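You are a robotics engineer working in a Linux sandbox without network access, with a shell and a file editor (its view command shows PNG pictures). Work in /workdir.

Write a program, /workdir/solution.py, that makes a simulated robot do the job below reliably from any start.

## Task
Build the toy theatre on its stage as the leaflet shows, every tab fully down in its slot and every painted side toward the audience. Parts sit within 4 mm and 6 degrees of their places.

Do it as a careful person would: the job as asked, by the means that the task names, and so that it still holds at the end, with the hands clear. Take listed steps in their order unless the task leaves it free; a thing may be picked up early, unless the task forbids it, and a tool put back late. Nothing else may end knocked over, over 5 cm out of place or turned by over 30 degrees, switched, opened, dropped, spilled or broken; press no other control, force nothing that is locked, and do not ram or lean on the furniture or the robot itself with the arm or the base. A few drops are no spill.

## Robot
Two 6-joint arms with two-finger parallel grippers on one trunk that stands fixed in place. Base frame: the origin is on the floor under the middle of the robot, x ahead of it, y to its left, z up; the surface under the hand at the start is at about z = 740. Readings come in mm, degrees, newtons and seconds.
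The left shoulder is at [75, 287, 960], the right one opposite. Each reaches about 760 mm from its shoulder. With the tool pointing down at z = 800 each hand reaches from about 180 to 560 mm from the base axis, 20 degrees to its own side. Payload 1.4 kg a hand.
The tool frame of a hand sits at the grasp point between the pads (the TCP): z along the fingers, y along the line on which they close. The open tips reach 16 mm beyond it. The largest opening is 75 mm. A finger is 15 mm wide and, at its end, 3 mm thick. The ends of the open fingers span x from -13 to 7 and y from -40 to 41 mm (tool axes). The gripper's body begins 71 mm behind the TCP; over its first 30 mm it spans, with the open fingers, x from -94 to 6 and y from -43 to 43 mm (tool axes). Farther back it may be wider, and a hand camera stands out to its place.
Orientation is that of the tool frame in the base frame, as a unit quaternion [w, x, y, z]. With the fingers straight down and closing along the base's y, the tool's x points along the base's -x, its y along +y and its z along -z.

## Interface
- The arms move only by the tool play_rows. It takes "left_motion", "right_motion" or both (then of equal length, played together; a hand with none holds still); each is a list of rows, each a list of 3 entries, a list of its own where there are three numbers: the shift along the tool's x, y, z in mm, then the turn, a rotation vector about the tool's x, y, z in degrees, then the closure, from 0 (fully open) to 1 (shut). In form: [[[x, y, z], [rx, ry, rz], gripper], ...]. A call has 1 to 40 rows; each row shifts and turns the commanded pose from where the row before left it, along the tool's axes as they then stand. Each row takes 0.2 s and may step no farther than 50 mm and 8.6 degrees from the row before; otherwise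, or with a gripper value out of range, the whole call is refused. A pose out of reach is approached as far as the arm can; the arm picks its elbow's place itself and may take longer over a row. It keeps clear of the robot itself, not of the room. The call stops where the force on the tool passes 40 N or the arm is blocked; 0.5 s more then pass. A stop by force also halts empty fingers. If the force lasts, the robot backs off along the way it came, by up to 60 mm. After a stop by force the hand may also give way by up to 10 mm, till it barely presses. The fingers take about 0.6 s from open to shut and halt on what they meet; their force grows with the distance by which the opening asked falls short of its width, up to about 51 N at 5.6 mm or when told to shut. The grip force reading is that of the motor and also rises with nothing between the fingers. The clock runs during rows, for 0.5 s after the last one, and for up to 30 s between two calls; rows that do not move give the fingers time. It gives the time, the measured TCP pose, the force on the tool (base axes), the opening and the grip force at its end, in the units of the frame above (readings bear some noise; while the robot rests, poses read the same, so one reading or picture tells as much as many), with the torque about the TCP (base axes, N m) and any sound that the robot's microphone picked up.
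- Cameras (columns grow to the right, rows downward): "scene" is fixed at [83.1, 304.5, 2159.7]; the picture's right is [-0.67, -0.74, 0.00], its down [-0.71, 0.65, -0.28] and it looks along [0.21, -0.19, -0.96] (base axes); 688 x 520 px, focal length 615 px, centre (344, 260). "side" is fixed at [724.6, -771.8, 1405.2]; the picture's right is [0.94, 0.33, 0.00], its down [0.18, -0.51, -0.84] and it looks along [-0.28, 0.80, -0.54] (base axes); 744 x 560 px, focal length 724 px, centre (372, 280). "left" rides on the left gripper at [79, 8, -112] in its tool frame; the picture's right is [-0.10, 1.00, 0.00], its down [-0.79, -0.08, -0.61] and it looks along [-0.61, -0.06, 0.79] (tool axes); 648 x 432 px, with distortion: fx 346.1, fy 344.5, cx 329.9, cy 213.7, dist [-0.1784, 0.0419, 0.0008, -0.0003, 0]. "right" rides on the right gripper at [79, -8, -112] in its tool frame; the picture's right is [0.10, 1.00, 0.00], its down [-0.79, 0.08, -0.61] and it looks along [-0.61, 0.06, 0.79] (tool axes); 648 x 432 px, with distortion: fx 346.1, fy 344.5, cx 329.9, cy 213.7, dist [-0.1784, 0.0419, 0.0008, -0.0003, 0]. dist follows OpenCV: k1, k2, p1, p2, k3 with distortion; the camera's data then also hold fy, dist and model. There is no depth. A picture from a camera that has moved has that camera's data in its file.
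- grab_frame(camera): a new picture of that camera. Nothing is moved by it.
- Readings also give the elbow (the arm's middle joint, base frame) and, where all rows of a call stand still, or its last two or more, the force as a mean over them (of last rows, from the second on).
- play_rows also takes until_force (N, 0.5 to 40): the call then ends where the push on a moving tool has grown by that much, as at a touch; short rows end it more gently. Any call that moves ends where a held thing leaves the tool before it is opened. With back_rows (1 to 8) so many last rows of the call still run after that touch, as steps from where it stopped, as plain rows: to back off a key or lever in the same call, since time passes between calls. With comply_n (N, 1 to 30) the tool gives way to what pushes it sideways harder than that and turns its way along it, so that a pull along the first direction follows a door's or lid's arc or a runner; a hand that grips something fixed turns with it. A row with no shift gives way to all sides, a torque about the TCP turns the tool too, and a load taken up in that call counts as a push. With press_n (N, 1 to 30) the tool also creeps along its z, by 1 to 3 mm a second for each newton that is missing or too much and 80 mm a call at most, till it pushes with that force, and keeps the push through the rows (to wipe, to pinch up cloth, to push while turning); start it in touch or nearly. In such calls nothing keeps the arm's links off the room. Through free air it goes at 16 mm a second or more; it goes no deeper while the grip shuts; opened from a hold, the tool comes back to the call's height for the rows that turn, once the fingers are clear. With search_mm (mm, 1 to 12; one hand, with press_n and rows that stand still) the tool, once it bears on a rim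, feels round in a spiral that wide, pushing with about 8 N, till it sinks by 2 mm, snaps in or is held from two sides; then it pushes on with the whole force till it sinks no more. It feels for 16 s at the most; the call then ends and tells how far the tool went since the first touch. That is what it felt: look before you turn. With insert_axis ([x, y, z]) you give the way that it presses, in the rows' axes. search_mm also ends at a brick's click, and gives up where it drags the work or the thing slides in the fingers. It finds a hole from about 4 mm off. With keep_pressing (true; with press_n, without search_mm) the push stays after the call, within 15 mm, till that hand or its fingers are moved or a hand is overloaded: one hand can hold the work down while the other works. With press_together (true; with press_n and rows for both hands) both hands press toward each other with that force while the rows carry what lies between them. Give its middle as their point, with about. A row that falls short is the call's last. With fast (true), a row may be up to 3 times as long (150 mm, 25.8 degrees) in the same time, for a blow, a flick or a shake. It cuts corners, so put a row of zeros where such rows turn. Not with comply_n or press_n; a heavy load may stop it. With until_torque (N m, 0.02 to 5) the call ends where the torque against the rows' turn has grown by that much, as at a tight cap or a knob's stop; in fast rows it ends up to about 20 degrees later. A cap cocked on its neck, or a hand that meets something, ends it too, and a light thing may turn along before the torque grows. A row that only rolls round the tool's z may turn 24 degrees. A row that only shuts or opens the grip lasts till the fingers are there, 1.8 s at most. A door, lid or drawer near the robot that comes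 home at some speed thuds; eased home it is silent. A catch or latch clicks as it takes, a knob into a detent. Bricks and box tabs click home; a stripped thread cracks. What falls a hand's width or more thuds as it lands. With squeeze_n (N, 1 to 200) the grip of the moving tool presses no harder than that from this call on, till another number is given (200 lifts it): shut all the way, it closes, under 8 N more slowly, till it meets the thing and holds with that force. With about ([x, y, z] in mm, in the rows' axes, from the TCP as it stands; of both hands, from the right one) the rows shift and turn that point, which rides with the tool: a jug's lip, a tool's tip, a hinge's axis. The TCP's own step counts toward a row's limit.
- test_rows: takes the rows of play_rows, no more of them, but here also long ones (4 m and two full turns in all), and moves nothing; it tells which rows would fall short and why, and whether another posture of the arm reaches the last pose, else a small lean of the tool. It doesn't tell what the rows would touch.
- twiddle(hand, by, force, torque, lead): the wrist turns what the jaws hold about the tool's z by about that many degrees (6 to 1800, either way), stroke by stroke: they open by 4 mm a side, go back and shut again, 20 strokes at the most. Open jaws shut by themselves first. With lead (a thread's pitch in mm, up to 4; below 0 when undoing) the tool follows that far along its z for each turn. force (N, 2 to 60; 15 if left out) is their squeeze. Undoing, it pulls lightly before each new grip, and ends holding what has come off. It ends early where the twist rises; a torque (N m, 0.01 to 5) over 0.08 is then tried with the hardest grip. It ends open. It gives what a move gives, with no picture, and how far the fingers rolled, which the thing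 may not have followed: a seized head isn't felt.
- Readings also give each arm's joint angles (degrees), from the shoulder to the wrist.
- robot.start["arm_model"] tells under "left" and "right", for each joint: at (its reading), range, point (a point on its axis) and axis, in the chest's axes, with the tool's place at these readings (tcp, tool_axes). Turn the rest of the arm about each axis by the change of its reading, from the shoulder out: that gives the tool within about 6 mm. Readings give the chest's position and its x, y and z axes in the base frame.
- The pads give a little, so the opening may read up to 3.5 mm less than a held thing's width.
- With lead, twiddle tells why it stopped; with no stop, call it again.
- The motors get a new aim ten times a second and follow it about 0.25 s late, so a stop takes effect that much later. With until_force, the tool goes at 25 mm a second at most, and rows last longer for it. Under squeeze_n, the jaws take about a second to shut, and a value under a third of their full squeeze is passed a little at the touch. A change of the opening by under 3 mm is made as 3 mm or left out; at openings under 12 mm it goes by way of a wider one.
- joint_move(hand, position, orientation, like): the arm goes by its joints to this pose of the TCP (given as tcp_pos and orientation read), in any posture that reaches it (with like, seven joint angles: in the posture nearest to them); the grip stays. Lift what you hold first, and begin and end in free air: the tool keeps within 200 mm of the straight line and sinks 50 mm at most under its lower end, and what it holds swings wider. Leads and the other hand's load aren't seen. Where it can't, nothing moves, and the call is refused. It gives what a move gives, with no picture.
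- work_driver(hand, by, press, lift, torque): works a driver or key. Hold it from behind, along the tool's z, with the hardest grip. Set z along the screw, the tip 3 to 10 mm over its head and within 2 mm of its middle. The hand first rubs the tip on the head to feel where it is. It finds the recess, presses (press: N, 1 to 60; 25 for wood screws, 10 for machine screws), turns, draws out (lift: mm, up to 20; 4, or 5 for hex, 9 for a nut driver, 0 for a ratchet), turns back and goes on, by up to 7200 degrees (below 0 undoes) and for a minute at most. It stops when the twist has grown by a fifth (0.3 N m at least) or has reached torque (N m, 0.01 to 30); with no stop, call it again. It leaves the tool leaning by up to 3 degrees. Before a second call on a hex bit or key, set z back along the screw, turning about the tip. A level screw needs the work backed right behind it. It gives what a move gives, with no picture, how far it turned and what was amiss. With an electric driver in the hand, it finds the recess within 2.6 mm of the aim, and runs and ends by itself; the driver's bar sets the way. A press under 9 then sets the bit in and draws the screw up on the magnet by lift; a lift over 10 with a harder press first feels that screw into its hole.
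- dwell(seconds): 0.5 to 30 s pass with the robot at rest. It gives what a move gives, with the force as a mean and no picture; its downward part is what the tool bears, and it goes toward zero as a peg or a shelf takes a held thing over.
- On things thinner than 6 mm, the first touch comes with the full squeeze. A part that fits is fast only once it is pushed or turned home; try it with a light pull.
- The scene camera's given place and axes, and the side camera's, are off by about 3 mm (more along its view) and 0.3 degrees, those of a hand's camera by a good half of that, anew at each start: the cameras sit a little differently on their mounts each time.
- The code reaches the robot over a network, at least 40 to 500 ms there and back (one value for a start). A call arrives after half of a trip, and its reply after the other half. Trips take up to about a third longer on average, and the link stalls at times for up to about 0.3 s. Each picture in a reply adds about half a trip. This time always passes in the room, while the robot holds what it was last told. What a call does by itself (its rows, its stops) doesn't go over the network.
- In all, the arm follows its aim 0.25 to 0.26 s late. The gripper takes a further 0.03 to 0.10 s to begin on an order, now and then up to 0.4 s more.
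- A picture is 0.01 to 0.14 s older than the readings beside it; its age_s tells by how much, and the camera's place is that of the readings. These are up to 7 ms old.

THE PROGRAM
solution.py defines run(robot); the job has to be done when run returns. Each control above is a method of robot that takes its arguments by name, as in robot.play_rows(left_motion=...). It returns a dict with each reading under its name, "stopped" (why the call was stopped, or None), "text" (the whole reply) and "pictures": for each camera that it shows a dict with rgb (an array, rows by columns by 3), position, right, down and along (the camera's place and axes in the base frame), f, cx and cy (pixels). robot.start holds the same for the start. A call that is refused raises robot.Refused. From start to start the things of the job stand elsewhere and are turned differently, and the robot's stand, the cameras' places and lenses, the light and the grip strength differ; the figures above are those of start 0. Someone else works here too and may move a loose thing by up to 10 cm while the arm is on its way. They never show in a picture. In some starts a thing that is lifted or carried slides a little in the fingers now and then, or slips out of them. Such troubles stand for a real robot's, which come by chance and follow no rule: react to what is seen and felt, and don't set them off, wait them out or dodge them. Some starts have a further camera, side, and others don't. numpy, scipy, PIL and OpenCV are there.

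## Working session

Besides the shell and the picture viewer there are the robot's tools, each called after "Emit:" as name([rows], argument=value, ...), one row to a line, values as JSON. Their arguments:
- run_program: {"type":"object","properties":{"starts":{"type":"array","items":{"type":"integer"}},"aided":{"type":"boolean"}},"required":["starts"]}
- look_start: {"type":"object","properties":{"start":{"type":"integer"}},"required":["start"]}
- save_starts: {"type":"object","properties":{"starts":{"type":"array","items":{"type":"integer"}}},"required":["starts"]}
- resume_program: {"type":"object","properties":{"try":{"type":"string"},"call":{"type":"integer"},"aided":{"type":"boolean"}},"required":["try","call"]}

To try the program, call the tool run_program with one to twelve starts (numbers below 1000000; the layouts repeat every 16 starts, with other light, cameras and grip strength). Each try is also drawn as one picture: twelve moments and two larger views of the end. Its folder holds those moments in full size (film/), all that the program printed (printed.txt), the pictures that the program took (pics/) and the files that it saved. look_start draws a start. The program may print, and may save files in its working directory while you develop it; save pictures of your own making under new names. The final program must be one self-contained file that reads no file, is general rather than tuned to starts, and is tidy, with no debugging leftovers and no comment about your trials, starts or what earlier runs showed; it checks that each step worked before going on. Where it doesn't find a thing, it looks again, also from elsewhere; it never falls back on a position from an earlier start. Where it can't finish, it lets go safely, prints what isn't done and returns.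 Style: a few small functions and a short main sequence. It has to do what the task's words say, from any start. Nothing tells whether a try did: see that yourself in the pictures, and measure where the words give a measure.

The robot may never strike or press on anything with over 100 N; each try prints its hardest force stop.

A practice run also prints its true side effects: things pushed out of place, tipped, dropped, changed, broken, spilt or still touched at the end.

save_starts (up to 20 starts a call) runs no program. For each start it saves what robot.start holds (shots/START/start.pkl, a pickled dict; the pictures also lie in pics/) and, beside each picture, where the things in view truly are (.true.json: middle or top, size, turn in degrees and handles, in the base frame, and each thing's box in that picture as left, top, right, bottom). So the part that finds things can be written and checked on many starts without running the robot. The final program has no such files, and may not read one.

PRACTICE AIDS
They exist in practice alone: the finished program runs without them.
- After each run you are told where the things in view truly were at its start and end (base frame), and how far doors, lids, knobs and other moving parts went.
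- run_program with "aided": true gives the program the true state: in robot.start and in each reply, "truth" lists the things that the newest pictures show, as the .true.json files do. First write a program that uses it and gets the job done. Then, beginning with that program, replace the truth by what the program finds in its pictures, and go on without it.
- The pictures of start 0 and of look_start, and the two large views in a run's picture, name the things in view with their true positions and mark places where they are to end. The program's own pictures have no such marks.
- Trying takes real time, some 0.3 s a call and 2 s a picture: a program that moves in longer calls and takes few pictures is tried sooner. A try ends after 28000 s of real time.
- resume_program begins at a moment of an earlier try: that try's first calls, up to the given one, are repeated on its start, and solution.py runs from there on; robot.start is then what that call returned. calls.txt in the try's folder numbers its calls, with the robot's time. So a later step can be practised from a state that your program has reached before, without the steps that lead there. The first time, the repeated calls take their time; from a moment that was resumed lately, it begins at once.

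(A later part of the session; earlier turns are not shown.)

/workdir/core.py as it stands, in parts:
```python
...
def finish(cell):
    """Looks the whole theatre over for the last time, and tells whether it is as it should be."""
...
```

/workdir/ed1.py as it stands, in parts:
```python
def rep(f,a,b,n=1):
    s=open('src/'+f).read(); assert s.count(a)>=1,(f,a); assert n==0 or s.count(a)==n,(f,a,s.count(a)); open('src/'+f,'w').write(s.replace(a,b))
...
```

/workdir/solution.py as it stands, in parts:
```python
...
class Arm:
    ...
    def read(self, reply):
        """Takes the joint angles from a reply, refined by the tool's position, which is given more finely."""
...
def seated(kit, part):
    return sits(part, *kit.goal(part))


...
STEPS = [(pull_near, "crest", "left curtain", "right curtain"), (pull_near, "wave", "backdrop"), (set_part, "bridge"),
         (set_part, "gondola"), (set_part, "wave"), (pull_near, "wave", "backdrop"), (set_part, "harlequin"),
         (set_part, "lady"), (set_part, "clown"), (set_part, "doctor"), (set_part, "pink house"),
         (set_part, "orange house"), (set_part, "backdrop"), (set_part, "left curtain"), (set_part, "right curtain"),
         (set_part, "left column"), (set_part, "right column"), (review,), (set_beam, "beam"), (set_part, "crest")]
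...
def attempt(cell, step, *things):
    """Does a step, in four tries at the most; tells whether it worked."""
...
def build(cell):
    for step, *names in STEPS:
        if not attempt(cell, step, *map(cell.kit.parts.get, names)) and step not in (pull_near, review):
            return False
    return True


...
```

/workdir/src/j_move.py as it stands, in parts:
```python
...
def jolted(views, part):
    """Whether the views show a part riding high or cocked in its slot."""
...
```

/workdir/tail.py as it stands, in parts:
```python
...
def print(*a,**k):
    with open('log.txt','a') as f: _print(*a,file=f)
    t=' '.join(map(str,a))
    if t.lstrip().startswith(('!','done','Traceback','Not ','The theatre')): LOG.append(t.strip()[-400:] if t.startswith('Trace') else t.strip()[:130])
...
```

```bash
cd /workdir; cat src/i_work.py
```

```text
# ---------------------------------------------------------------- taking and setting parts

IN_HAND, IN_SLOT, ON_PEGS = (1.5, 0.4, 1.5, 0.3, 1.5, 0.4), (1, 1, 1.5, 1, 1, 1), (0.7, 0.7, 1.5, 0.7, 0.02, 0.4)
HAND_SEARCHES = [pose_grid((9, 0, 9, 0, 10, 0), (1, 1, 1, 1, 1, 1)), pose_grid((21, 0, 21, 0, 30, 0), (1.5, 1, 1.5, 1, 1, 1))]
SLOT_SEARCHES = [pose_grid((1, 1, 0, 0, 4, 0), (0.5, 1, 1, 1, 0.25, 1)), raised(pose_grid((0, 3, 6, 20, 3, 0), (1, 1, 1, 1, 0.5, 1)), 6)]
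PEG_SEARCHES = [raised(pose_grid((2, 2, 6, 3, 0, 0), (1, 1, 1, 0.5, 1, 1)), 5)]
NUDGES = [(0, 0), (0, 0), (1.2, 0), (-1.2, 0), (0, 1.2), (0, -1.2), (2.2, 0), (-2.2, 0)]


def approach(cell, part, stance):
    """Puts the open fingers on both sides of a part, after a look from just off it."""
    arm = stance.arm
    for _ in range(3):
        believed = part.pose
        cell.travel(arm, believed @ stance.exit, stance.opening)
        cell.locate(cell.view(arm), part.base)
        if norm(((part.pose - believed) @ stance.grip)[:3, 3]) < 9:
            arm.glide(raised(part.pose @ stance.grip, 12))
            return arm.settle(part.pose @ stance.grip)
    raise Trouble("the hand does not come to lie over it")


def leave(stance):
    """Opens the fingers and slides them off a part."""
    stance.arm.relax()
    stance.arm.grip(stance.opening)
    stance.arm.glide(stance.arm.pose @ inv(stance.grip) @ stance.exit, 6)


def grasp(cell, part, stances):
    arm, pinch = stances[0].arm, stances[1].grip @ PINCH
    approach(cell, part, stances[0])
    arm.grip(0)
    if not gripped(arm, part):
        leave(stances[0])
        raise Trouble("the fingers have missed it")
    x, _, z, _, turn, _ = twist(inv(arm.pose @ PINCH) @ part.pose @ pinch)
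    part.put(arm, PINCH @ pose((x, 0, z), (0, turn, 0)) @ inv(pinch), pinch)
    arm.stance = stances[1]


def pick(cell, part, stances):
    """Takes a part up, or over from the other hand."""
    arm, giver = stances[0].arm, part.parent
    grasp(cell, part, stances)
    if isinstance(giver, Arm):
        leave(giver.stance)
        cell.withdraw(giver)
    else:
        arm.glide(raised(arm.pose, TAB + 12), 4)
    check_hold(arm, part)


def gripped(arm, part):
    return 0.4 * part.thickness < arm.opening < part.thickness + 2


def check_hold(arm, part):
    if not gripped(arm, part):
        raise Trouble("it has left the fingers")


def measure(views, part):
    """Finds how a part sits in its slot, or the beam on its pegs."""
    find(views, part, *((ON_PEGS, PEG_SEARCHES) if part.name == "beam" else (IN_SLOT, SLOT_SEARCHES)), 12)
    part.unseen = False


def looks(cell, part):
    """Measures a standing part with each hand's camera in turn, from a new post, and gives the views."""
    for arm in cell.arms.values():
        with contextlib.suppress(Trouble):
            cell.withdraw(arm)
            post_watcher(cell, arm, part, part.base)
            view = cell.view(arm)
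            if cell.anchor(view, part.base):
                measure([view], part)
                yield view


def look_again(cell, part):
    if not any(looks(cell, part)):
        raise Trouble(f"the {part.name} is not seen in its slot")


def both_views(cell, arm, holder):
    """A picture from each hand; the first places the holder's board, and the board places the second."""
    own, other = cell.view(arm), cell.view(cell.arms[-arm.side])
    views = [view for view, place in ((own, cell.locate), (other, cell.anchor)) if place(view, holder.base)]
    if holder.parent:
        measure(views, holder)
    return views


def watch(cell, arm, part, holder):
    """Measures a held part, which can only have slid in the plane of the pads, and the holder under it."""
    check_hold(arm, part)
    views = both_views(cell, arm, holder)
    x, _, z, _, turn, _ = twist(inv(PINCH) @ part.place @ part.pivot)
    part.place = PINCH @ pose((x, 0, z), (0, turn, 0)) @ inv(part.pivot)
    find(views, part, IN_HAND, HAND_SEARCHES, 12, 0.9)
    slide = twist(inv(part.pivot) @ arm.stance.grip @ part.place @ part.pivot)
    if max(norm(slide[:3]) / 2, abs(slide[4])) > 7 and not fits(cell, part, holder.pose @ part.seat[1]):
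        raise Trouble("it has slid too far in the fingers")


def tab_error(part, seat):
    """How far the ends of the part's tab lie beside where they belong, and how high the part is above its seat."""
    ends = np.array([(0, part.tab[1] / 2, -TAB), (0, -part.tab[1] / 2, -TAB)])
    off = apply(inv(seat) @ part.pose, ends) - ends
    return np.abs(off[:, :2]).max(), off[:, 2].max()


def insert(cell, arm, part, holder, slot):
    """Lines a held part up over its slot and lowers it; where it stays on the rim, tries again a little aside."""
    def seat():
        return holder.pose @ slot @ pose((*nudge, 0))

    def tool(height):
        return raised(seat(), part.depth + height) @ inv(part.place)

    nudge = 0, 0
    cell.travel(arm, arm.above(tool(4), 18))
    post_watcher(cell, cell.arms[-arm.side], part, holder.base)
    arm.settle(arm.above(tool(4), 8))
    watch(cell, arm, part, holder)
    for nudge in NUDGES:
        for allowed in (0.8, 0.9, 1.0, 1.2):
            for _ in range(5):
                arm.settle(tool(4))
                if tab_error(part, seat())[0] < allowed - 0.1:
                    break
            watch(cell, arm, part, holder)
            miss, height = tab_error(part, seat())
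            if miss < allowed:
                break
        arm.sink(height - part.depth + 8)
        for radius in (1.5, 2.5):
            if tab_error(part, seat())[1] > part.depth - 5.5:
                arm.rub(radius)
        if tab_error(part, seat())[1] < part.depth - 2.5:
            arm.sink(part.depth - 3)
        height = tab_error(part, seat())[1]
        if height < 3.2:
            return
        arm.glide(arm.above(arm.pose, part.depth + 10 - height), 4)
    raise Trouble("it does not go into its place")


def release(cell, arm, part, holder, slot):
    """Lets go of a part and measures how it sits; a bad finding is left to a second look."""
    part.put(holder, slot)
    part.unseen = True
    leave(arm.stance)
    with contextlib.suppress(Trouble):
        measure(both_views(cell, arm, holder), part)
    if not sits(part, holder, slot):
        part.place, part.unseen = slot, True


def sits(part, holder, slot):
    off = np.abs(twist(inv(slot) @ part.place))
    return part.parent is holder and not part.unseen and off[:3].max() < 3 and off[3:].max() < 4.5


def seated(kit, part):
    return sits(part, *kit.goal(part))


def first_fit(cell, part, seats):
    return next((seat for seat in seats if fits(cell, part, seat[0].pose @ seat[1])), part.seat)


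def cocked(part):
    """Whether a card's tab is in the right slot, though not fully down."""
    return part.tab[0] == CARD and part.parent is part.goal[0] and norm((part.place - part.goal[1])[:3, 3]) < 7


def press_home(cell, part):
    """Turns a cocked card upright and presses it down."""
    holder, slot = part.seat = part.goal
    stances = best_grip(cell, part, part.pose, holder.pose @ slot)[1]
    if stances is None:
        raise Trouble("no grip reaches it")
    grasp(cell, part, stances)
    arm = part.parent
    post_watcher(cell, cell.arms[-arm.side], part, holder.base)
    arm.glide(levelled(part.pose, part.pose[2, 3]) @ inv(part.place), 2)
    arm.glide(raised(arm.pose, -tab_error(part, holder.pose @ slot)[1] - 4), 2)


def carry(cell, part):
    """Brings a part into its goal, or into a free slot on the way there."""
    if isinstance(part.parent, Arm) and part.seat:
        part.seat = first_fit(cell, part, [cell.kit.goal(part), *free_slots(cell.kit, part)])
    else:
        cost, part.seat, stances = next_move(cell, part)
        if cost == np.inf:
            raise Trouble("no grip reaches both its place and its goal")
        pick(cell, part, stances)
    insert(cell, part.parent, part, *part.seat)


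def set_part(cell, part):
    """Works on a part till it is seen to sit in its goal."""
    for _ in range(5):
        if part.unseen:
            look_again(cell, part)
        if seated(cell.kit, part):
            return
        if cocked(part):
            press_home(cell, part)
        else:
            carry(cell, part)
        release(cell, part.parent, part, *part.seat)
    raise Trouble("it does not sit fully down")
```

```bash
cd /workdir; cat src/j_move.py; cat dbgtail.py; cat tail0.py
```

```text
# ---------------------------------------------------------------- the beam

def lay_down(cell, arm, part, spot):
    cell.travel(arm, raised(spot, 25) @ inv(part.place))
    arm.settle(raised(spot, 6) @ inv(part.place))
    arm.sink(12)
    check_hold(arm, part)
    cell.kit.lay_beam(spot)
    leave(arm.stance)


def resting_places(cell, beam):
    """Free places for the beam, each with a cost: across a rack, or else before the stage; best with its pattern to the front."""
    middles = [(0, rack.place @ pose((0, 12 * side, 0))) for side, rack in cell.kit.racks.items()]
    middles.append((40, cell.kit.stage.place @ pose((BEAM_X, 0, 0))))
    spots = [(cost, cell.kit.lying(middle @ turn_z(turn))) for cost, middle in middles for turn in (0, 180)]
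    return [(cost - 10 * spot[0, 0], spot) for cost, spot in spots if cell.gap(dots(beam, raised(spot, 20)), beam) > 10]


def park_beam(cell, beam):
    """Lays the beam in another place."""
    least, best = np.inf, None
    for extra, spot in resting_places(cell, beam):
        cost, stances = best_grip(cell, beam, beam.pose, spot)
        if cost + extra < least and norm(((spot - beam.pose) @ beam.middle)[:3, 3]) > 20:
            least, best = cost + extra, (stances, spot)
    if best is None:
        raise Trouble("the beam cannot be laid elsewhere")
    pick(cell, beam, best[0])
    lay_down(cell, beam.parent, beam, best[1])


@contextlib.contextmanager
def imagined(things):
    """Lets these things be moved in thought only."""
    before = [(each, dict(vars(each))) for each in things]
    try:
        yield
    finally:
        for each, values in before:
            vars(each).update(values)


def taking_over(cell, part, T, stance):
    """What it would cost the other hand to take a part to its goal from the hand that holds it at this pose."""
    arm, (holder, slot) = stance.arm, cell.kit.goal(part)
    with imagined([arm, part]):
        arm.pose, arm.q, arm.opening = T @ stance.grip, arm.need(T @ stance.grip), part.thickness
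        part.put(arm, inv(stance.grip))
        return best_grip(cell, part, part.pose, holder.pose @ slot)[0]


def offer_beam(cell, beam):
    """Takes up the beam that isn't upright, off its middle, and holds it out with its top toward the other hand."""
    least, best = np.inf, None
    for side, tilt, turn, x, y in itertools.product((1, -1), (45, 80), (90, -90), (340, 400), (75, -75)):
        meeting = pose((x, 0, 1030)) @ turn_x(-side * tilt) @ turn_z(turn) @ pose(turn=twist(beam.pose)[3:]) @ inv(beam.middle)
        if meeting[2, 2] > -0.3 and side * meeting[1, 2] < -0.5:
            holds = [hold @ pose((0, y, 0)) for hold in beam.holds[::3]]
            cost, stances = best_grip(cell, beam, beam.pose, meeting, holds, [cell.arms[side]])
            cost += taking_over(cell, beam, meeting, stances[1]) if stances else 0
            if cost < least:
                least, best = cost, (stances, meeting)
    if best is None:
        raise Trouble("the beam cannot be passed from hand to hand")
    pick(cell, beam, best[0])
    cell.travel(beam.parent, best[1] @ inv(beam.place))


def faces_away(cell, beam):
    """Whether the beam on the columns is seen from the front, and shows no swags there."""
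    seen = False
    for view in looks(cell, beam):
        if swags(view, beam.pose) > 0.4:
            return False
        seen = True
    return seen


def set_beam(cell, beam):
    if beam.parent is None:
        overview(cell)
        inspect_beam(cell)
        beam.seat = None
        if beam.place[2, 2] < 0.5:
            offer_beam(cell, beam)
        elif next_move(cell, beam)[0] == np.inf:
            park_beam(cell, beam)
    set_part(cell, beam)
    if faces_away(cell, beam):
        beam.place = beam.place @ turn_z(180)
        raise Trouble("its pattern faces away")


# ---------------------------------------------------------------- bringing far boards within reach

NEAR = {"stage": 432, "left rack": 398, "right rack": 420}   # x of a board's middle at which all its slots are in reach
EASY, FARTHEST = 26, 120   # the cost of a move that needs no pull; the longest pull that leaves a board on the mat
LEEWAY = 36   # the stage may stay this much nearer; pushing it back shakes what stands on it


def reach_cost(cell, needed, places):
    """What the hardest of these parts would cost in its turn, were some boards at these x, or a little farther."""
    worst = EASY
    for margin in (6, 0):
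        with imagined(cell.kit.things):
            for thing, x in places.items():
                thing.place = pose((min(x - thing.place[0, 3], 0) + margin, 0, 0)) @ thing.place
            for part in map(cell.kit.parts.get, CARDS):
                if part in needed and worst < np.inf:
                    worst = max(worst, next_move(cell, part)[0])
                part.put(*part.goal)
    return worst


def wanted_x(cell, thing, needed):
    """The x to which a board has to come for the needed parts to be in easy reach."""
    stage, now, near = cell.kit.stage, thing.place[0, 3], NEAR[thing.name]
    if now < near + 32 and reach_cost(cell, needed, {thing: now}) == EASY:
        return now
    start = cell.pulled.get(thing, thing.place)[0, 3]
    options = [near, near - 15, near - 30]
    if thing is stage and start - LEEWAY < near + 24:
        options.insert(0, start - LEEWAY)
    return min((min(max(x, start - FARTHEST), now) for x in options),
               key=lambda x: reach_cost(cell, needed, {stage: NEAR["stage"], thing: x}))


def beam_in_way(kit, thing, distance):
    """Whether a pull would bring a board against the lying beam, or leave no room for a finger between it and the stage."""
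    points = dots(kit.beam, kit.beam.place)
    swept = min(thing.distance(points + (ahead, 0, 0, 0)) for ahead in np.linspace(0, distance, 12))
    return swept < (25 if thing is kit.stage else 6) and points[:, 2].min() < MAT_TOP + 8


def pull(cell, handle, distance):
    """Pulls a board nearer, with a finger behind a part that stands in it."""
    thing, pulled, handle.place = handle.parent, pose((-distance, 0, 0)), levelled(handle.place, 0)
    holds = [pose((0, aside - handle.place[1, 3], 16)) for aside in (0, 12, -12)]
    options = (best_grip(cell, handle, handle.pose, pulled @ handle.pose, each)[1] for each in (holds[:1], holds[1:]))
    stances = next(filter(None, options), None)
    if stances is None:
        raise Trouble(f"the {thing.name} cannot be pulled")
    cell.pulled.setdefault(thing, thing.place)
    cell.withdraw(cell.arms[-stances[0].arm.side])
    approach(cell, handle, stances[0])
    stances[0].arm.shove(handle.pose @ stances[0].grip, -distance - (stances[0].opening - CARD) / 2)
    thing.place = pulled @ thing.place
    leave(stances[1])


def pull_near(cell, handle, *needed):
    """Pulls the board in which the handle stands till the needed parts are within reach."""
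    thing = handle.parent
    free_hands(cell)
    for _ in range(6):
        distance = thing.place[0, 3] - wanted_x(cell, thing, needed)
        if distance < 8:
            return
        if beam_in_way(cell.kit, thing, distance):
            park_beam(cell, cell.kit.beam)
        else:
            pull(cell, handle, distance)
            overview(cell)
    raise Trouble(f"the {thing.name} does not come within reach")


def push_back(cell, thing):
    """Pushes a pulled board back toward where it stood, with shut fingertips on its front, beside its middle to steer it."""
    def tool():
        aside = 4 * twist(inv(cell.pulled[thing]) @ thing.place)[5]
        front = thing.place @ pose((thing.low[0] - 12, np.clip(aside, -40, 40), -7))
        return front @ turn_y(-pitch) @ turn_z(roll) @ DOWN @ pose((1, 0, -16))

    def has_room(T):
        q = arm.solve(T, 8)
        return q is not None and cell.gap(arm_spheres(q, arm.side, 0), None) > 4

    arm, short = cell.arms[1 if thing.place[1, 3] > 0 else -1], (LEEWAY - 8) * (thing is cell.kit.stage)
    for _ in range(5):
        distance = min(cell.pulled[thing][0, 3] - thing.place[0, 3] - short, 50)
        if distance < 13:
            return
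        for pitch, roll in itertools.product((20, 10, 30, 0, 40), (90, -90)):
            if has_room(tool()) and has_room(raised(tool(), 30)) and arm.solve(pose((distance + 12, 0, 0)) @ tool()) is not None:
                break
        else:
            break
        cell.withdraw(cell.arms[-arm.side])
        cell.travel(arm, raised(tool(), 30), 0)
        cell.locate(cell.view(arm), thing)
        arm.settle(tool())
        arm.shove(tool(), distance + 9)
        thing.place = pose((distance, 0, 0)) @ thing.place
        arm.glide(pose((-10, 0, 30)) @ arm.pose)
        cell.locate(cell.view(arm), thing)
    raise Trouble(f"the {thing.name} is not back in its place")


# ---------------------------------------------------------------- looking the work over

def front_view(cell, arm):
    """A picture of the whole stage, from in front and from the arm's own side."""
    def worth(view):
        return np.mean([min(1, len(view.edges(part)) / 60) for part in standing(cell.kit)]) * 0.8

    cell.withdraw(arm)
    target = apply(cell.kit.stage.pose, (0, 0, 45))
    take_post(cell, arm, viewpoints(cell, arm, target, (250, 300, 360), (0, 20, 40), (35, 50), (0, 35, -35)), worth)
    view = cell.view(arm)
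    return view if cell.anchor(view, cell.kit.stage) else None


def standing(kit):
    return [part for part in kit.parts.values() if part.parent is kit.stage and part is not kit.beam]


def jolted(views, part):
    """Whether the views show a part riding high or cocked in its slot."""
    before = part.place
    with contextlib.suppress(Trouble):
        measure(views, part)
    _, _, height, tilt, _, _ = twist(inv(part.goal[1]) @ part.place)
    part.place = before
    return height > 6 or abs(tilt) > 4.5


def review(cell):
    """Sets again whatever has been jolted out of its seat on the stage, if it can be reached."""
    views = [view for view in (front_view(cell, arm) for arm in cell.arms.values()) if view]
    for part in standing(cell.kit):
        part.unseen = jolted(views, part)
        attempt(cell, set_part, part)


def open_up(cell, crest, beam):
    """Takes the crest and the beam off again, so that a hand gets at what stands behind them."""
    if crest.parent is beam:
        moves = [(*best_grip(cell, crest, crest.pose, holder.pose @ slot), (holder, slot))
                 for holder, slot in free_slots(cell.kit, crest)]
        cost, stances, crest.seat = min(moves, key=lambda move: move[0])
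        if cost == np.inf:
            raise Trouble("no grip reaches it")
        pick(cell, crest, stances)
    free_hands(cell)
    if beam.parent is cell.kit.stage:
        park_beam(cell, beam)


def overhang(view, part):
    """How far the top of a tall card, a bright line in the scene picture, lies behind its place."""
    offsets = np.arange(-15, 15.1, 0.5)
    points = apply(part.pose, [[(x, y, part.high[2]) for x in offsets] for y in range(int(part.low[1]), int(part.high[1]))])
    profile = view.colours(points).min(0).mean(0)
    return offsets[6:-6][(2 * profile[6:-6] - profile[:-12] - profile[12:]).argmax()]


def stand_up(cell, part, aside):
    """Stands a leaning card upright, between fingers that stop short of gripping it."""
    stances = best_grip(cell, part, part.pose, part.pose)[1]
    if stances is None:
        raise Trouble("no grip reaches it")
    arm = stances[0].arm
    approach(cell, part, stances[0])
    T = part.pose @ pose((aside, 0, 0)) @ stances[0].grip
    for _ in range(6):
        arm.settle(T)
        if abs(arm.pose[0, 3] - T[0, 3]) < 0.4:
            break
    arm.grip(part.thickness + 1.5)
    leave(stances[0])


def straighten(cell, part):
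    """Sees to it that a tall card does not lean as far as its slot allows."""
    part.put(*part.goal)
    aside = 0
    for _ in range(4):
        behind = overhang(overview(cell), part)
        if abs(behind) < 5.5:
            return
        aside -= 0.8 * np.sign(behind)
        stand_up(cell, part, aside)
    raise Trouble("it leans in its slot")



# ================= DEBUG
import pickle, time, traceback, base64, sys
np.set_printoptions(precision=1,suppress=True,linewidth=200)
_print=print; LOG=[]
def print(*a,**k):
    with open('log.txt','a') as f: _print(*a,file=f)
    t=' '.join(map(str,a))
    if t.lstrip().startswith(('!','done','Traceback','Not ','The theatre')): LOG.append(t.strip()[-400:] if t.startswith('Trace') else t.strip()[:130])
class Counter:
    def __init__(s,r,n0=0): s._r=r; s.n=n0; s.start=r.start; s.Refused=r.Refused; s.t=0; s.pics=0; s.last=None
    def __getattr__(s,k):
        f=getattr(s._r,k)
        def g(**kw):
            r=f(**kw); s.n+=1; s.t=r.get('time',s.t); s.pics+=k=='grab_frame'; s.last=r
            if r.get('stopped'): print('   !stopped c%d'%s.n,k,r['stopped'][:120])
            for key in r:
                if 'out of reach' in key or 'sound' in key or 'heard' in key: print('   ! c%d'%s.n,key[:80],str(r[key])[:80])
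            return r
        return g
def _overlay(view,bodies,scale=1.0,gain=1.3):
    im=cv2.resize(np.clip(view.image*gain,0,255).astype('u1'),None,fx=scale,fy=scale,interpolation=cv2.INTER_CUBIC)[...,::-1].copy()
    for b in bodies:
        s=view.edges(b)
        if not len(s): continue
        T=inv(view.pose)@b.pose; m,n,ok=view.measure(T,s,2); p=view.project(apply(T,s[:,:3])); e=np.abs(((p-m)*n).sum(1))
        for (u,v),o,ee in zip(p,ok,e):
            cv2.circle(im,(int(((u+.5)*scale-.5)*16),int(((v+.5)*scale-.5)*16)),10,(0,255,0) if o and ee<.8 else (0,0,255) if o else (255,0,255),-1,cv2.LINE_AA,4)
    return im
T0=time.time(); D={'cell':None,'k':0,'pic':0}
ARMKEYS=('offsets','trim','way','eye','command','asked','motors','opening','aim','landings')
def state(cell):
    kit=cell.kit; idx=lambda p: None if p is None else ('arm',p.side) if isinstance(p,Arm) else ('thing',kit.things.index(p))
    return dict(call=cell.robot.n,things=[(idx(t.parent),t.place,t.first,t.pivot) for t in kit.things],scene_error=cell.scene_error,pulled={kit.things.index(t):p for t,p in cell.pulled.items()},
        arms={s:{k:getattr(a,k) for k in ARMKEYS} for s,a in cell.arms.items()})
def restore(cell,st):
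    kit=cell.kit; kit.lay_out(st['things'][0][2]); cell.scene_error=st['scene_error']; cell.pulled={kit.things[i]:p for i,p in st.get('pulled',{}).items()}
    for t,(par,place,first,pivot) in zip(kit.things,st['things']):
        t.put(None if par is None else cell.arms[par[1]] if par[0]=='arm' else kit.things[par[1]],place,pivot); t.first=first
    for s,a in cell.arms.items():
        for k,v in st['arms'][s].items(): setattr(a,k,v)
        a.adjust(a.offsets,a.eye)
def save(tag):
    cell=D['cell']; pickle.dump(state(cell),open('st_%03d_%s.pkl'%(cell.robot.n,tag.replace(' ','_')),'wb'))
def wrap(name,after=None,before=None,cls=None):
    if not cls and name not in globals(): return
    f=getattr(cls,name) if cls else globals()[name]
    def g(*a,**k):
        if before: before(*a)
        r=f(*a,**k)
        if after: after(r,*a)
        return r
    g.__name__=name
    setattr(cls,name,g) if cls else globals().__setitem__(name,g)
    for i,s in enumerate(STEPS):
        if s[0] is f: STEPS[i]=(g,*s[1:])
_view=Cell.view
def view_(self,arm=None):
    D['cell']=self; v=_view(self,arm); D['pic']+=1; v.n=D['pic']
    pickle.dump((state(self),arm.name if arm else 'scene',v.pose),open('view_%03d.pkl'%v.n,'wb')); return v
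Cell.view=view_
_find=find
def find(views,body,*a):
    p0=body.place; board=body in D['cell'].kit.boards
    try:
        fit=_find(views,body,*a)
        if board: print('       loc v%d %s n%d %.2f at%s'%(views[-1].n,body.name,fit.count,fit.share,twist(inv(body.first)@body.place)))
        else: print('     fit v%d %s n%d %.2f mv%s'%(views[-1].n,body.name[:8],fit.count,fit.share,twist(inv(p0)@body.place)))
        return fit
    except Trouble:
        print('   !find failed v%d'%views[-1].n,body.name); raise
def stamp(): r=D['cell'].robot; return 't%.0f c%d p%d r%.0f'%(r.t,r.n,r.pics,time.time()-T0)
def gname(G): return 'pinch(%.0f,%.0f) z=(%.2f,%.2f,%.2f)'%(*apply(G,(-1,0,5))[1:],*G[:3,2])
wrap('set_part',before=lambda cell,part: seated(cell.kit,part) or (save(part.name),print('== %s %s'%(part.name,stamp()))))
wrap('review',before=lambda cell: (save('review'),print('== review',stamp())))
wrap('straighten',before=lambda cell,p: (save('straighten'),print('== straighten',stamp())),after=lambda r,cell,p: print('   straightened'))
wrap('overhang',after=lambda r,*a: print('   !overhang' if abs(r)>=5.5 else '   overhang',r))
wrap('take_post',after=lambda r,*a: print('       post %.2f'%r))
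wrap('pull_near',before=lambda cell,part,*a: (save('pull '+part.name),print('== pull %s %s'%(part.parent.name,stamp()))))
wrap('push_back',before=lambda cell,b: (save('push '+b.name),print('== push %s %s'%(b.name,stamp()))))
wrap('press_home',before=lambda cell,part: print('   !press',part.name,stamp()))
wrap('pick',before=lambda cell,part,st: print('   pick %s %s %s cost %.1f %s open %d'%(part.name,stamp(),st[0].arm.name,st[0].cost,gname(st[0].grip),st[0].opening)))
wrap('set_beam',before=lambda cell,part: save('setbeam'))
wrap('insert',before=lambda cell,arm,part,holder,slot: print('   insert',stamp(),holder.name,slot[:3,3]))
wrap('tab_error',after=lambda r,part,seat: print('       tab %.2f h %.1f'%r,twist(inv(seat)@part.pose@pose((0,0,-TAB)))))
wrap('look_again',before=lambda cell,part: print('   %slook again'%('!'*int(part.unseen)),part.name,stamp()))
wrap('release',after=lambda r,cell,arm,part,holder,slot: print('   released',part.name,seated(cell.kit,part),twist(inv(slot)@part.place)))
wrap('grip',cls=Arm,after=lambda r,a,o: print('       grip',o,a.opening))
wrap("rub",cls=Arm,after=lambda r,a,o: print("       rub",o))
wrap('shove',cls=Arm,after=lambda r,a,T,d: print('       shove %.0f'%d,stamp(),(a.pose-T)[:3,3]))
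wrap('sighting',after=lambda r,cell,arm,thing: r is None and print('   no sighting',arm.name,thing.name,D['pic']))
wrap('calibrate',after=lambda r,cell: (save('cal'),print('cal',stamp(),twist(cell.kit.stage.place),[a.offsets for a in cell.arms.values()])))
wrap('inspect_beam',after=lambda r,cell: print('beam',stamp(),twist(inv(cell.kit.stage.first)@cell.kit.beam.place)))
wrap('spot_beam',after=lambda r,kit,view: print('       spot',twist(inv(kit.stage.first)@kit.beam.place)))
_init=Trouble.__init__
def init_(self,*a): _init(self,*a); print('   !TROUBLE',*a,D['cell'] and stamp(),[f.name for f in traceback.extract_stack()[:-1] if len(f.name)>1][-5:])
Trouble.__init__=init_
_run=run
def run(robot):
    try: main(robot); print('done',stamp()); save('end')
    except Exception: print(traceback.format_exc())
    _print('\n'.join(LOG[:4]+LOG[4:][-4:]))
def main(robot): _run(Counter(robot))
```

```bash
cd /workdir; cat ed1.py | head -20; ls runs/037_start135/ | head -60; tail -5 runs/037_start135/log.txt; grep -n "review" runs/037_start135/log.txt
```

```text
def rep(f,a,b,n=1):
    s=open('src/'+f).read(); assert s.count(a)>=1,(f,a); assert n==0 or s.count(a)==n,(f,a,s.count(a)); open('src/'+f,'w').write(s.replace(a,b))
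def between(f,a,b,new):
    s=open('src/'+f).read(); i=s.index(a); j=s.index(b,i) if b else len(s); open('src/'+f,'w').write(s[:i]+new+s[j:])
calls.txt
film
film.png
log.txt
pics
printed.txt
solution.py
st_035_cal.pkl
st_039_pull_crest.pkl
st_068_pull_wave.pkl
st_124_bridge.pkl
st_152_gondola.pkl
st_178_wave.pkl
st_207_pull_wave.pkl
st_236_harlequin.pkl
st_259_lady.pkl
st_287_clown.pkl
st_322_doctor.pkl
st_346_pink_house.pkl
st_372_orange_house.pkl
st_399_backdrop.pkl
st_426_left_curtain.pkl
st_494_right_curtain.pkl
st_520_left_column.pkl
st_551_right_column.pkl
st_576_review.pkl
st_585_clown.pkl
st_606_setbeam.pkl
st_621_beam.pkl
st_655_crest.pkl
st_681_push_left_rack.pkl
st_681_push_stage.pkl
st_729_push_right_rack.pkl
st_750_straighten.pkl
st_756_end.pkl
view_001.pkl
view_002.pkl
view_003.pkl
view_004.pkl
view_005.pkl
view_006.pkl
view_007.pkl
view_008.pkl
view_009.pkl
view_010.pkl
view_011.pkl
view_012.pkl
view_013.pkl
view_014.pkl
view_015.pkl
view_016.pkl
view_017.pkl
view_018.pkl
view_019.pkl
view_020.pkl
view_021.pkl
view_022.pkl
view_023.pkl
view_024.pkl
view_025.pkl
       loc v175 stage n233 0.90 at[-29.7  -1.    0.2  -0.   -0.    1.6]
       loc v175 left rack n283 1.00 at[ 0.8  1.1  0.2  0.  -0.   0.3]
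       loc v175 right rack n315 0.87 at[-0.3  1.   0.5 -0.1 -0.   0.6]
The theatre is built.
done t2408 c756 p175 r2612
455:== review t1780 c576 p143 r2036
```

```bash
cd /workdir; python3 - <<'E'
from ed1 import rep
rep('j_move.py',"        part.unseen = jolted(views, part)\n","        part.unseen = jolted(views, part) or not seated(cell.kit, part)\n")
E
cat > tail5.py <<'E'
def main(robot):
    cell=resumed(robot)
    built=build(cell, STEPS[-2:])
    attempt(cell, free_hands)
    for thing in sorted(cell.pulled, key=cell.kit.boards.index):
        attempt(cell, push_back, thing)
    built = built and finish(cell)
    attempt(cell, free_hands)
    attempt(cell, overview)
    undone = [name for name, part in cell.kit.parts.items() if not seated(cell.kit, part)]
    print("The theatre is built." if built else "Not in place: " + ", ".join(undone or ["backdrop"]))
E
sed -n 450,500p runs/037_start135/log.txt; python3 mk.py tail5.py runs/037_start135/st_576_review.pkl; python3 -c "import ast;ast.parse(open('solution.py').read())"; cat src/b_world.py
```

```text
       grip 47 47.2
       loc v142 stage n206 0.88 at[-30.9  -0.4   0.7  -0.1   0.1   1.5]
       loc v143 stage n104 0.84 at[-30.9  -2.7  -2.2  -0.4   0.5   1.7]
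     fit v143 right co n314 0.83 mv[ 0.   0.2 -0.1  0.1 -0.2 -0.1]
   released right column True [ 0.   0.2 -0.1  0.1 -0.2 -0.1]
== review t1780 c576 p143 r2036
       post 0.75
       loc v144 stage n150 0.87 at[-29.7  -3.7  -0.8  -0.2   0.2   1.4]
       post 0.76
       loc v145 stage n136 0.81 at[-30.5   1.6   0.1   0.2   0.1   1.7]
     fit v145 bridge n123 0.74 mv[-0.6  0.3  2.6  0.5 -0.4 -1.1]
     fit v145 wave n70 0.69 mv[ 0.4  0.1 -0.6 -0.3 -2.8 -0.5]
     fit v145 gondola n198 0.89 mv[-0.6 -0.5  0.2 -0.3  1.1 -0.2]
     fit v145 harlequi n183 0.74 mv[ 0.1  0.1 -0.3  0.5 -0.3 -0.1]
     fit v145 lady n167 0.83 mv[-0.4  0.4  0.7 -4.2  0.3 -0.3]
     fit v145 clown n186 0.81 mv[  0.1   2.7   5.2 -12.2  -1.   -0.3]
== clown t1844 c585 p145 r2119
   !look again clown t1844 c585 p145 r2119
       post 0.60
       loc v146 stage n127 0.84 at[-29.7  -3.5   0.1  -0.3  -0.1   1.5]
     fit v146 clown n65 0.73 mv[  0.5   2.7   4.8 -12.3   0.1   0.2]
   !press clown t1880 c589 p146 r2141
       loc v147 stage n111 0.90 at[-31.4  -0.5   0.1  -0.2   0.1   1.6]
       grip 0 2.4
       post 0.46
       tab 0.64 h 5.4 [-0.5 -0.2 -6.7 -0.4  0.5  0.6]
       grip 29.0 29.4
       loc v148 stage n139 0.93 at[-30.6  -1.    0.4  -0.4   0.1   1.6]
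       loc v149 stage n197 0.92 at[-29.9   0.2   3.    0.4  -0.1   1.5]
     fit v149 clown n90 0.79 mv[ 0.3  0.   0.   1.2 -0.4  0.9]
   released clown True [ 0.3  0.   0.   1.2 -0.4  0.9]
     fit v145 doctor n155 0.77 mv[ 0.   0.4  0.3  0.1 -1.  -0.5]
     fit v145 orange h n125 0.87 mv[-0.4  0.4  0.9  0.4 -1.9 -0.2]
     fit v145 pink hou n102 0.89 mv[-0.2  0.4 -0.8  0.1 -0.4 -0.1]
     fit v145 backdrop n68 0.92 mv[-0.1  0.6  0.4  0.8 -0.1  0.1]
     fit v145 left cur n252 0.80 mv[-0.3  0.6  0.3 -0.  -0.2 -0.6]
     fit v145 right cu n210 0.74 mv[-0.2  0.5 -0.7  0.6 -0.1  0.1]
     fit v145 left col n293 0.74 mv[ 0.2  0.7  0.4  0.1 -0.2 -0.5]
     fit v145 right co n208 0.82 mv[-0.6  0.8  0.4  0.3 -0.2  0.2]
       loc v150 stage n245 0.89 at[-29.7  -1.    0.1  -0.   -0.    1.6]
       loc v150 left rack n224 0.98 at[-83.4  -0.3   0.1  -0.   -0.   -0.3]
       loc v150 right rack n297 0.89 at[-26.8   0.1   0.5  -0.1  -0.    0.5]
       spot [ -48.1 -238.7    7.5  124.2    6.5 -124.2]
       post 1.00
     fit v151 beam n273 0.77 mv[-0.6 11.4 12.3 -0.1 -0.9 -0.3]
     fit v151 beam n147 0.73 mv[ -2.6 -14.5  12.2  -0.2  -0.2  -0. ]
     fit v151 beam n270 0.73 mv[-10.   24.6   4.9   0.1  -0.7   0.1]
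     fit v151 beam n153 0.75 mv[ 10.  -12.8   5.2  -0.2  -0.3   0. ]
     fit v151 beam n146 0.78 mv[ -2.7  14.6 -12.2  -0.2   0.3   0.1]
     fit v151 beam n256 0.77 mv[ -1.3 -11.5 -12.6  -0.3   0.7   0.5]
     fit v151 beam n201 0.74 mv[  4.2  -6.8 -11.6  -0.2   1.1  -0.1]
# ---------------------------------------------------------------- the kit
# Frames of the kit: x away from the audience, y to its left, z up. A board's origin is the middle of
# its top; a part's origin is the middle of the line where its tab begins.

STAGE_TOP, RACK_TOP, MAT_TOP, TABLE_TOP = 771.0, 766.0, 749.0, 740.0
TAB, PEG, CARD, MOUTH = 12.0, 9.0, 3.0, 2.5
COLUMN_TOP, BEAM, SWAG = 126.0, (22.0, 264.0, 24.0), 24
BEAM_X = -153   # where the beam usually lies, from the stage's middle
FIELD = 170   # half the size of a card's distance map
ATTITUDES = [turn_y(roll) @ turn_z(facing) for roll in (0, 90, 180, 270) for facing in (0, 180)]   # of a lying beam


def mirrored(outline):
    return [(-y, z) for y, z in outline[::-1]]


def symmetric(half):
    return half + mirrored([point for point in half if point[0]])


HOUSE = [(28, 0), (28, 103), (30, 103), (21, 113), (-12, 113), (-12.5, 118), (-10, 125), (-22, 125), (-20, 118),
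         (-21, 113), (-30, 103), (-28, 103), (-28, 0)]
CURTAIN = [(17.5, 0), (17.5, 124), (-27.1, 124), (-24.8, 111), (-20.8, 97), (-14.8, 82), (-6.8, 66), (1.7, 48),
           (-17.5, 0)]
# name: outline (y, z) above the tab, tab length, rack, place in the rack, place on the stage, points to pinch
CARDS = {
    "bridge": (symmetric([(50, 0), (50, 35.5), (10, 53.5), (10, 65), (0, 70.3)]), 60, 1, (0, 50), (58, 0),
               [(0, 50), (25, 32), (-25, 32), (38, 22), (-38, 22)]),
    "wave": (symmetric([(57, 0)] + [(y, 18 + 4 * abs(np.sin(y * np.pi / 16))) for y in (57, *range(52, -1, -4))]), 70, 1,
             (-110, 42), (2, 0), [(y, 16) for y in (8, -8, 24, -24, 40, -40)]),
    "gondola": ([(36, 0), (36, 10.5), (42, 15), (46, 23), (50, 38), (46, 28), (40, 22), (30, 19.3), (13.5, 18.3),
                 (13.5, 34), (-10, 34), (-10, 18.3), (-28, 20), (-36, 24), (-41, 31), (-43.5, 42), (-51, 42), (-51, 29),
                 (-47, 22), (-42, 14), (-36, 10.3), (-36, 0)], 50, 1, (-55, -52), (30, 0), [(2, 23), (2, 28)]),
    "harlequin": (symmetric([(14.3, 0), (14.3, 4), (8.4, 4), (8.4, 23), (14.7, 34.5), (8.6, 43), (8.5, 45.5), (5.3, 47),
                             (5.7, 54), (10.5, 54.3), (11.7, 61.5), (0, 59.7)]), 18, -1, (-55, -28), (-26, 54),
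                  [(0, 44), (0, 36)]),
    "lady": (symmetric([(14.3, 0), (13.6, 12), (12, 19), (9, 25), (14.6, 33.7), (8.4, 43), (8.3, 45), (5.3, 47),
                        (5.8, 52.5), (7, 57), (5, 61.5), (0, 63)]), 18, -1, (-55, -84), (-26, 18), [(0, 44), (0, 36)]),
    "clown": (symmetric([(14.3, 0), (14.3, 4), (9, 4), (9, 23), (10.3, 24), (10.5, 27.5), (14.7, 34.5), (9.3, 42),
                         (9, 45.5), (5.5, 47.5), (6.3, 54), (0, 69)]), 18, -1, (-55, 84), (-26, -18),
              [(0, 44), (0, 36)]),
    "doctor": (symmetric([(14.3, 0), (14.3, 4), (13, 4), (8.6, 45), (5.5, 47), (5.8, 54), (11.7, 54), (11.7, 57.5),
                          (6.3, 57.5), (6.3, 63.7)]), 18, -1, (-55, 28), (-26, -54), [(0, 44), (0, 36)]),
    "orange house": (HOUSE, 36, 1, (55, -70), (58, 84), [(0, 100), (14, 96), (-14, 96), (14, 75), (-14, 75)]),
    "pink house": (mirrored(HOUSE), 36, 1, (55, 20), (58, -84), [(0, 100), (14, 96), (-14, 96), (14, 75), (-14, 75)]),
    "backdrop": (symmetric([(108, 0), (108, 138)]), 120, 1, (110, 0), (86, 0),
                 [(y, 118) for y in range(-90, 91, 15)] + [(92, 90), (-92, 90)]),
    "left curtain": (CURTAIN, 24, -1, (110, 75), (-54, 96.6), [(-4, 108), (2, 90)]),
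    "right curtain": (mirrored(CURTAIN), 24, -1, (110, -15), (-54, -96.6), [(4, 108), (-2, 90)]),
    "crest": (symmetric([(25, 0), (25, 5), (29, 9), (35.2, 16), (35.2, 38), (27, 35.5), (17, 34), (15, 45), (11, 44),
                         (5, 36), (3, 44), (0, 48)]), 36, -1, (-110, 0), (0, 0), [(0, 27), (18, 23), (-18, 23)]),
}
# name: place in the right rack, place on the stage
COLUMNS = {"left column": ((55, -45), (-82, 116)), "right column": ((55, -92), (-82, -116))}


def prism(base, lift, smooth):
    """Faces (corners, group) of a polygon drawn out along its normal; smooth sides form one group."""
    base = np.array(base, float)
    top = base + lift
    sides = [(np.array([base[i - 1], base[i], top[i], top[i - 1]]), 2 if smooth else 2 + i) for i in range(len(base))]
    return [(base[::-1], 0), (top, 1)] + sides


def rectangle(x, y, length, width, z=0.0):
    return np.array([(x + i * length / 2, y + j * width / 2, z) for i, j in ((1, -1), (1, 1), (-1, 1), (-1, -1))])


def board(length, width, height):
    return prism(rectangle(0, 0, length, width, -height), (0, 0, height), False)


class Body:
    """A rigid thing, placed in the base frame or on its parent (a board or an arm)."""
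    SLOT = 9

    def __init__(self, name, faces, place, spacing=4):
        self.name, self.place, self.parent, self.first, self.pivot, self.spacing = name, place, None, place, pose(), spacing
        self.faces, self.samples, self.slots, self.field = [], np.zeros((0, 10)), [], None
        self.add(faces)
        corners = np.vstack([face[0] for face in faces])
        self.low, self.high = corners.min(0), corners.max(0)
        self.middle, self.seat, self.unseen = pose((self.low + self.high) / 2), None, False

    def add(self, faces, spacing=None):
        """Keeps the faces, and samples of their edges: point, direction, inward direction, group."""
        for corners, group in faces:
            following = np.roll(corners, -1, 0)
            normal = unit(np.cross(corners, following).sum(0))
            self.faces.append((corners, normal, group))
            for a, b in zip(corners, following):
                count, along = int(norm(b - a) / (spacing or self.spacing) + 0.2), unit(b - a)
                rows = [np.r_[a + (b - a) * (i + 0.5) / count, along, np.cross(normal, along), group] for i in range(count)]
                self.samples = np.vstack([self.samples] + rows)

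    def cut(self, x, y, thickness, length):
        self.add([(rectangle(x, y, thickness + MOUTH, length + MOUTH, self.high[2] + 0.05), self.SLOT)])
        self.slots.append((pose((x, y, self.high[2])), thickness, length))

    @property
    def pose(self):
        return self.place if self.parent is None else self.parent.pose @ self.place

    @property
    def base(self):
        """The board under the thing, or else the thing itself."""
        return self.parent.base if isinstance(self.parent, Body) else self

    def put(self, parent, place, pivot=np.eye(4)):
        """The pivot is the frame, in the thing's own, about which it may shift and turn in its new place."""
        self.parent, self.place, self.pivot = parent, place, pivot

    def distance(self, spheres):
        """How far the nearest of these spheres (x, y, z, radius in the base frame) is from the thing."""
        local = apply(inv(self.pose), spheres[:, :3])
        gap = np.abs(local - self.middle[:3, 3]) - (self.high - self.low) / 2
        distance = norm(np.maximum(gap, 0), axis=1) + np.minimum(gap.max(1), 0)
        if self.field is not None:
            y, z = np.clip(np.rint(local[:, 1:] + FIELD), 0, 2 * FIELD - 1).astype(int).T
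            distance = np.maximum(distance, np.hypot(np.maximum(gap[:, 0], 0), self.field[z, y]))
        return (distance - spheres[:, 3]).min()


def dots(thing, T):
    """Some points on a thing's edges when it has this pose, as spheres."""
    points = apply(T, thing.samples[::len(thing.samples) // 80 + 1, :3])
    return np.c_[points, np.zeros(len(points))]


def make_card(name, outline, tab, pinches):
    bare = symmetric([(-tab / 2, 0), (-tab / 2, 2.5 - TAB), (2.5 - tab / 2, -TAB)])
    outline = outline + bare
    card = Body(name, prism([(-CARD / 2, y, z) for y, z in outline], (CARD, 0, 0), True), pose(), 2 if tab < 20 else 3)
    card.add([(np.array([(-CARD / 2 - 0.05, y, z) for y, z in bare[::-1]]), 3)], 1.5)
    outside = cv2.fillPoly(np.ones((2 * FIELD, 2 * FIELD), np.uint8), [np.rint(np.array(outline) + FIELD).astype(np.int32)], 0)
    card.field = cv2.distanceTransform(outside, cv2.DIST_L2, 5)
    card.thickness, card.tab, card.depth = CARD, (CARD, tab), TAB
    card.holds = [pose((0, y, z)) for y, z in pinches]
    return card


def make_column(name):
    ring = np.array([(np.cos(a), np.sin(a), 0) for a in np.arange(16) * np.pi / 8])
    faces = []
    for radius, z, height in ((4, -TAB + 2, TAB - 2), (10.7, 0, 5), (9.1, 5, 115), (10.7, 120, 6), (3.5, COLUMN_TOP, PEG)):
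        faces += [(corners, 2) for corners, _ in prism(ring * radius + (0, 0, z), (0, 0, height), True)]
    column = Body(name, faces, pose())
    column.thickness, column.tab, column.depth = 21, (8, 8), TAB
    column.holds = [pose((0, 0, 105), (0, 0, facing)) for facing in range(0, 180, 30)]
    return column


def make_beam():
    """The beam has its origin in the middle of its underside, and its pattern on the face toward -x."""
    width, length, height = BEAM
    faces = [(corners, 2) for corners, _ in prism(rectangle(0, 0, width, length), (0, 0, height), True)]
    beam = Body("beam", faces, pose())
    beam.add(faces[2::2], 2)
    beam.add([(apply(turn_y(-90), rectangle(height / 2, 0, height - 4.2, length - 4.2, width / 2 + 0.05)), Body.SLOT)])
    beam.cut(0, 0, CARD, CARDS["crest"][1])
    for y in (116, -116):
        beam.cut(0, y, 6.6, 6.6)
    beam.thickness, beam.tab, beam.depth = height, (width, 232), PEG
    beam.holds = [beam.middle @ turn_y(side) @ pose((0, y, 5)) for side in (0, 90, 180, 270) for y in (0, 30, -30)]
    return beam


STAND = [Body("shelf", board(235, 830, 40), pose((55, 0, 897))), Body("mast", board(90, 90, 700), pose((-30, 0, 1600)))]


class Kit:
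    """Where all the things of the job are believed to be."""

    def __init__(self):
        self.stage = Body("stage", board(200, 270, 18.6), pose())
        self.stage.add([(rectangle(44.9, 0, 110.2, 270, 0.02), 8)])
        bordered = (self.stage.samples[:, 0] < -99.9) & (self.stage.samples[:, 9] != 1)
        self.stage.samples = self.stage.samples[~bordered]
        self.racks = {1: Body("left rack", board(256, 224, 16.6), pose()), -1: Body("right rack", board(256, 224, 16.6), pose())}
        self.boards, self.beam = [self.stage, *self.racks.values()], make_beam()
        self.parts = {"beam": self.beam}
        for name, (outline, tab, side, stock, goal, pinches) in CARDS.items():
            self.stock(make_card(name, outline, tab, pinches), self.racks[side], stock, goal)
        for name, (stock, goal) in COLUMNS.items():
            self.stock(make_column(name), self.racks[-1], stock, goal)
        self.things = self.boards + list(self.parts.values())
        self.lay_out(pose((450, 0, STAGE_TOP)))

    def stock(self, part, rack, stock, goal):
        self.parts[part.name] = part
        part.put(rack, pose((*stock, 0)))
        rack.cut(*stock, *part.tab)
        if part.name != "crest":
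            self.stage.cut(*goal, *part.tab)
        holder = self.beam if part.name == "crest" else self.stage
        part.goal = holder, holder.slots[0 if holder is self.beam else -1][0]

    def goal(self, part):
        """The holder and the place on it where a part belongs; the beam's follows the columns' pegs."""
        if part is not self.beam:
            return part.goal
        left, right = [apply(self.parts[name].place, (0, 0, COLUMN_TOP / 2)) for name in COLUMNS]
        turn = np.degrees(np.arctan2(right[0] - left[0], left[1] - right[1]))
        return self.stage, pose((*(left + right)[:2] / 2, COLUMN_TOP), (0, 0, turn))

    def lying(self, middle):
        """The beam's pose when laid along the y axis of this level pose, on the face that is now undermost."""
        tops = [thing.place[2, 3] for thing in self.boards + [self.mat]
                if thing.distance(np.r_[middle[:2, 3], thing.place[2, 3], 0][None]) < (18 if thing is self.mat else 1)]
        attitude = max(ATTITUDES, key=lambda A: (A * self.beam.pose)[:3, :3].sum())
        return levelled(middle, max(tops + [TABLE_TOP]) + BEAM[2] / 2) @ attitude @ inv(self.beam.middle)

    def lay_beam(self, T):
        self.beam.put(None, T, inv(T) @ pose((T @ self.beam.middle)[:3, 3]))
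        self.beam.first = T

    def lay_out(self, stage_pose):
        """Places the stage, and the racks and the beam where they usually lie beside it."""
        self.stage.place, self.beam.place = stage_pose, stage_pose @ pose((BEAM_X, 0, MAT_TOP - STAGE_TOP))
        for side, rack in self.racks.items():
            rack.place = stage_pose @ pose((-25, 282 * side, RACK_TOP - STAGE_TOP))
        for thing in self.boards + [self.beam]:
            thing.first = thing.place
        self.mat = Body("mat", board(300, 780, 9), stage_pose @ pose((-29, 0, MAT_TOP - STAGE_TOP)), 400)
        table = Body("table", board(1000, 1600, 40), stage_pose @ pose((270, 0, TABLE_TOP - STAGE_TOP)), 400)
        leaflet = Body("leaflet", board(40, 900, 280), stage_pose @ pose((170, 0, -40), (0, 25, 0)) @ pose((0, 0, 320)))
        self.room = [self.mat, table, leaflet, *STAND]
```

Emit:
resume_program(try="037_start135", call=576)

```text
start 135: the program ran to its end; ended at 2878 s after 302 calls; force stops 0; side effects: none; picture: runs/042_start135/film.png
truly, at the start (base frame, mm): toy stage middle [480.0, 154.0, 760.0], turned -90.0 degrees; cream bridge middle [453.0, 485.0, 795.0], turned -90.0 degrees; black gondola middle [399.0, 383.0, 781.0], turned -90.0 degrees; teal wave strip middle [343.0, 476.0, 771.0], turned -90.0 degrees; red harlequin figure middle [402.0, -157.0, 791.0], turned -90.0 degrees; pink lady figure middle [402.0, -213.0, 791.0], turned -90.0 degrees; white clown figure middle [402.0, -45.0, 794.0], turned -90.0 degrees; black doctor figure middle [402.0, -102.0, 792.0], turned -90.0 degrees; orange house middle [509.0, 366.0, 822.0], turned -90.0 degrees; pink house middle [509.0, 456.0, 822.0], turned -90.0 degrees; blue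 backdrop middle [565.0, 436.0, 829.0], turned -90.0 degrees; left red curtain middle [567.0, -58.0, 822.0], turned -90.0 degrees; right red curtain middle [567.0, -138.0, 822.0], turned -90.0 degrees; gold mask crest middle [347.0, -129.0, 784.0], turned -90.0 degrees; striped column middle [512.0, -173.0, 829.0], turned -90.0 degrees; striped column middle [513.0, -220.0, 829.0], turned -90.0 degrees
truly, at the end (base frame, mm): toy stage middle [451.0, 152.0, 760.0], turned -88.0 degrees; cream bridge middle [509.0, 154.0, 800.0], turned -88.0 degrees; black gondola middle [481.0, 153.0, 786.0], turned -88.0 degrees; teal wave strip middle [452.0, 152.0, 776.0], turned -88.0 degrees; red harlequin figure middle [423.0, 206.0, 796.0], turned -88.0 degrees; pink lady figure middle [424.0, 171.0, 797.0], turned -88.0 degrees; white clown figure middle [425.0, 142.0, 803.0], turned -88.0 degrees; black doctor figure middle [426.0, 96.0, 797.0], turned -88.0 degrees; orange house middle [506.0, 238.0, 827.0], turned -88.0 degrees; pink house middle [512.0, 71.0, 827.0], turned -88.0 degrees; blue backdrop middle [536.0, 156.0, 834.0], turned -88.0 degrees; left red curtain middle [394.0, 242.0, 827.0], turned -88.0 degrees; right red curtain middle [400.0, 59.0, 827.0], turned -88.0 degrees; gold mask crest middle [369.0, 150.0, 939.0], turned -88.0 degrees; striped column middle [365.0, 265.0, 834.0], turned -86.0 degrees; striped column middle [373.0, 34.0, 834.0], turned -88.0 degrees
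!look again clown t2264 c740 p28 r1999
!press clown t2304 c745 p29 r2022
!TROUBLE no grip reaches it t2304 c745 p29 r2024 ['attempt', 'review', 'attempt', 'set_part', 'press_home']
!press clown t2326 c749 p30 r2036
!TROUBLE no grip reaches it t2591 c809 p46 r2292 ['attempt', 'review', 'attempt', 'set_part', 'press_home']
!look again crest t2728 c841 p56 r2417
Not in place: clown
done t2878 c878 p67 r2580
```

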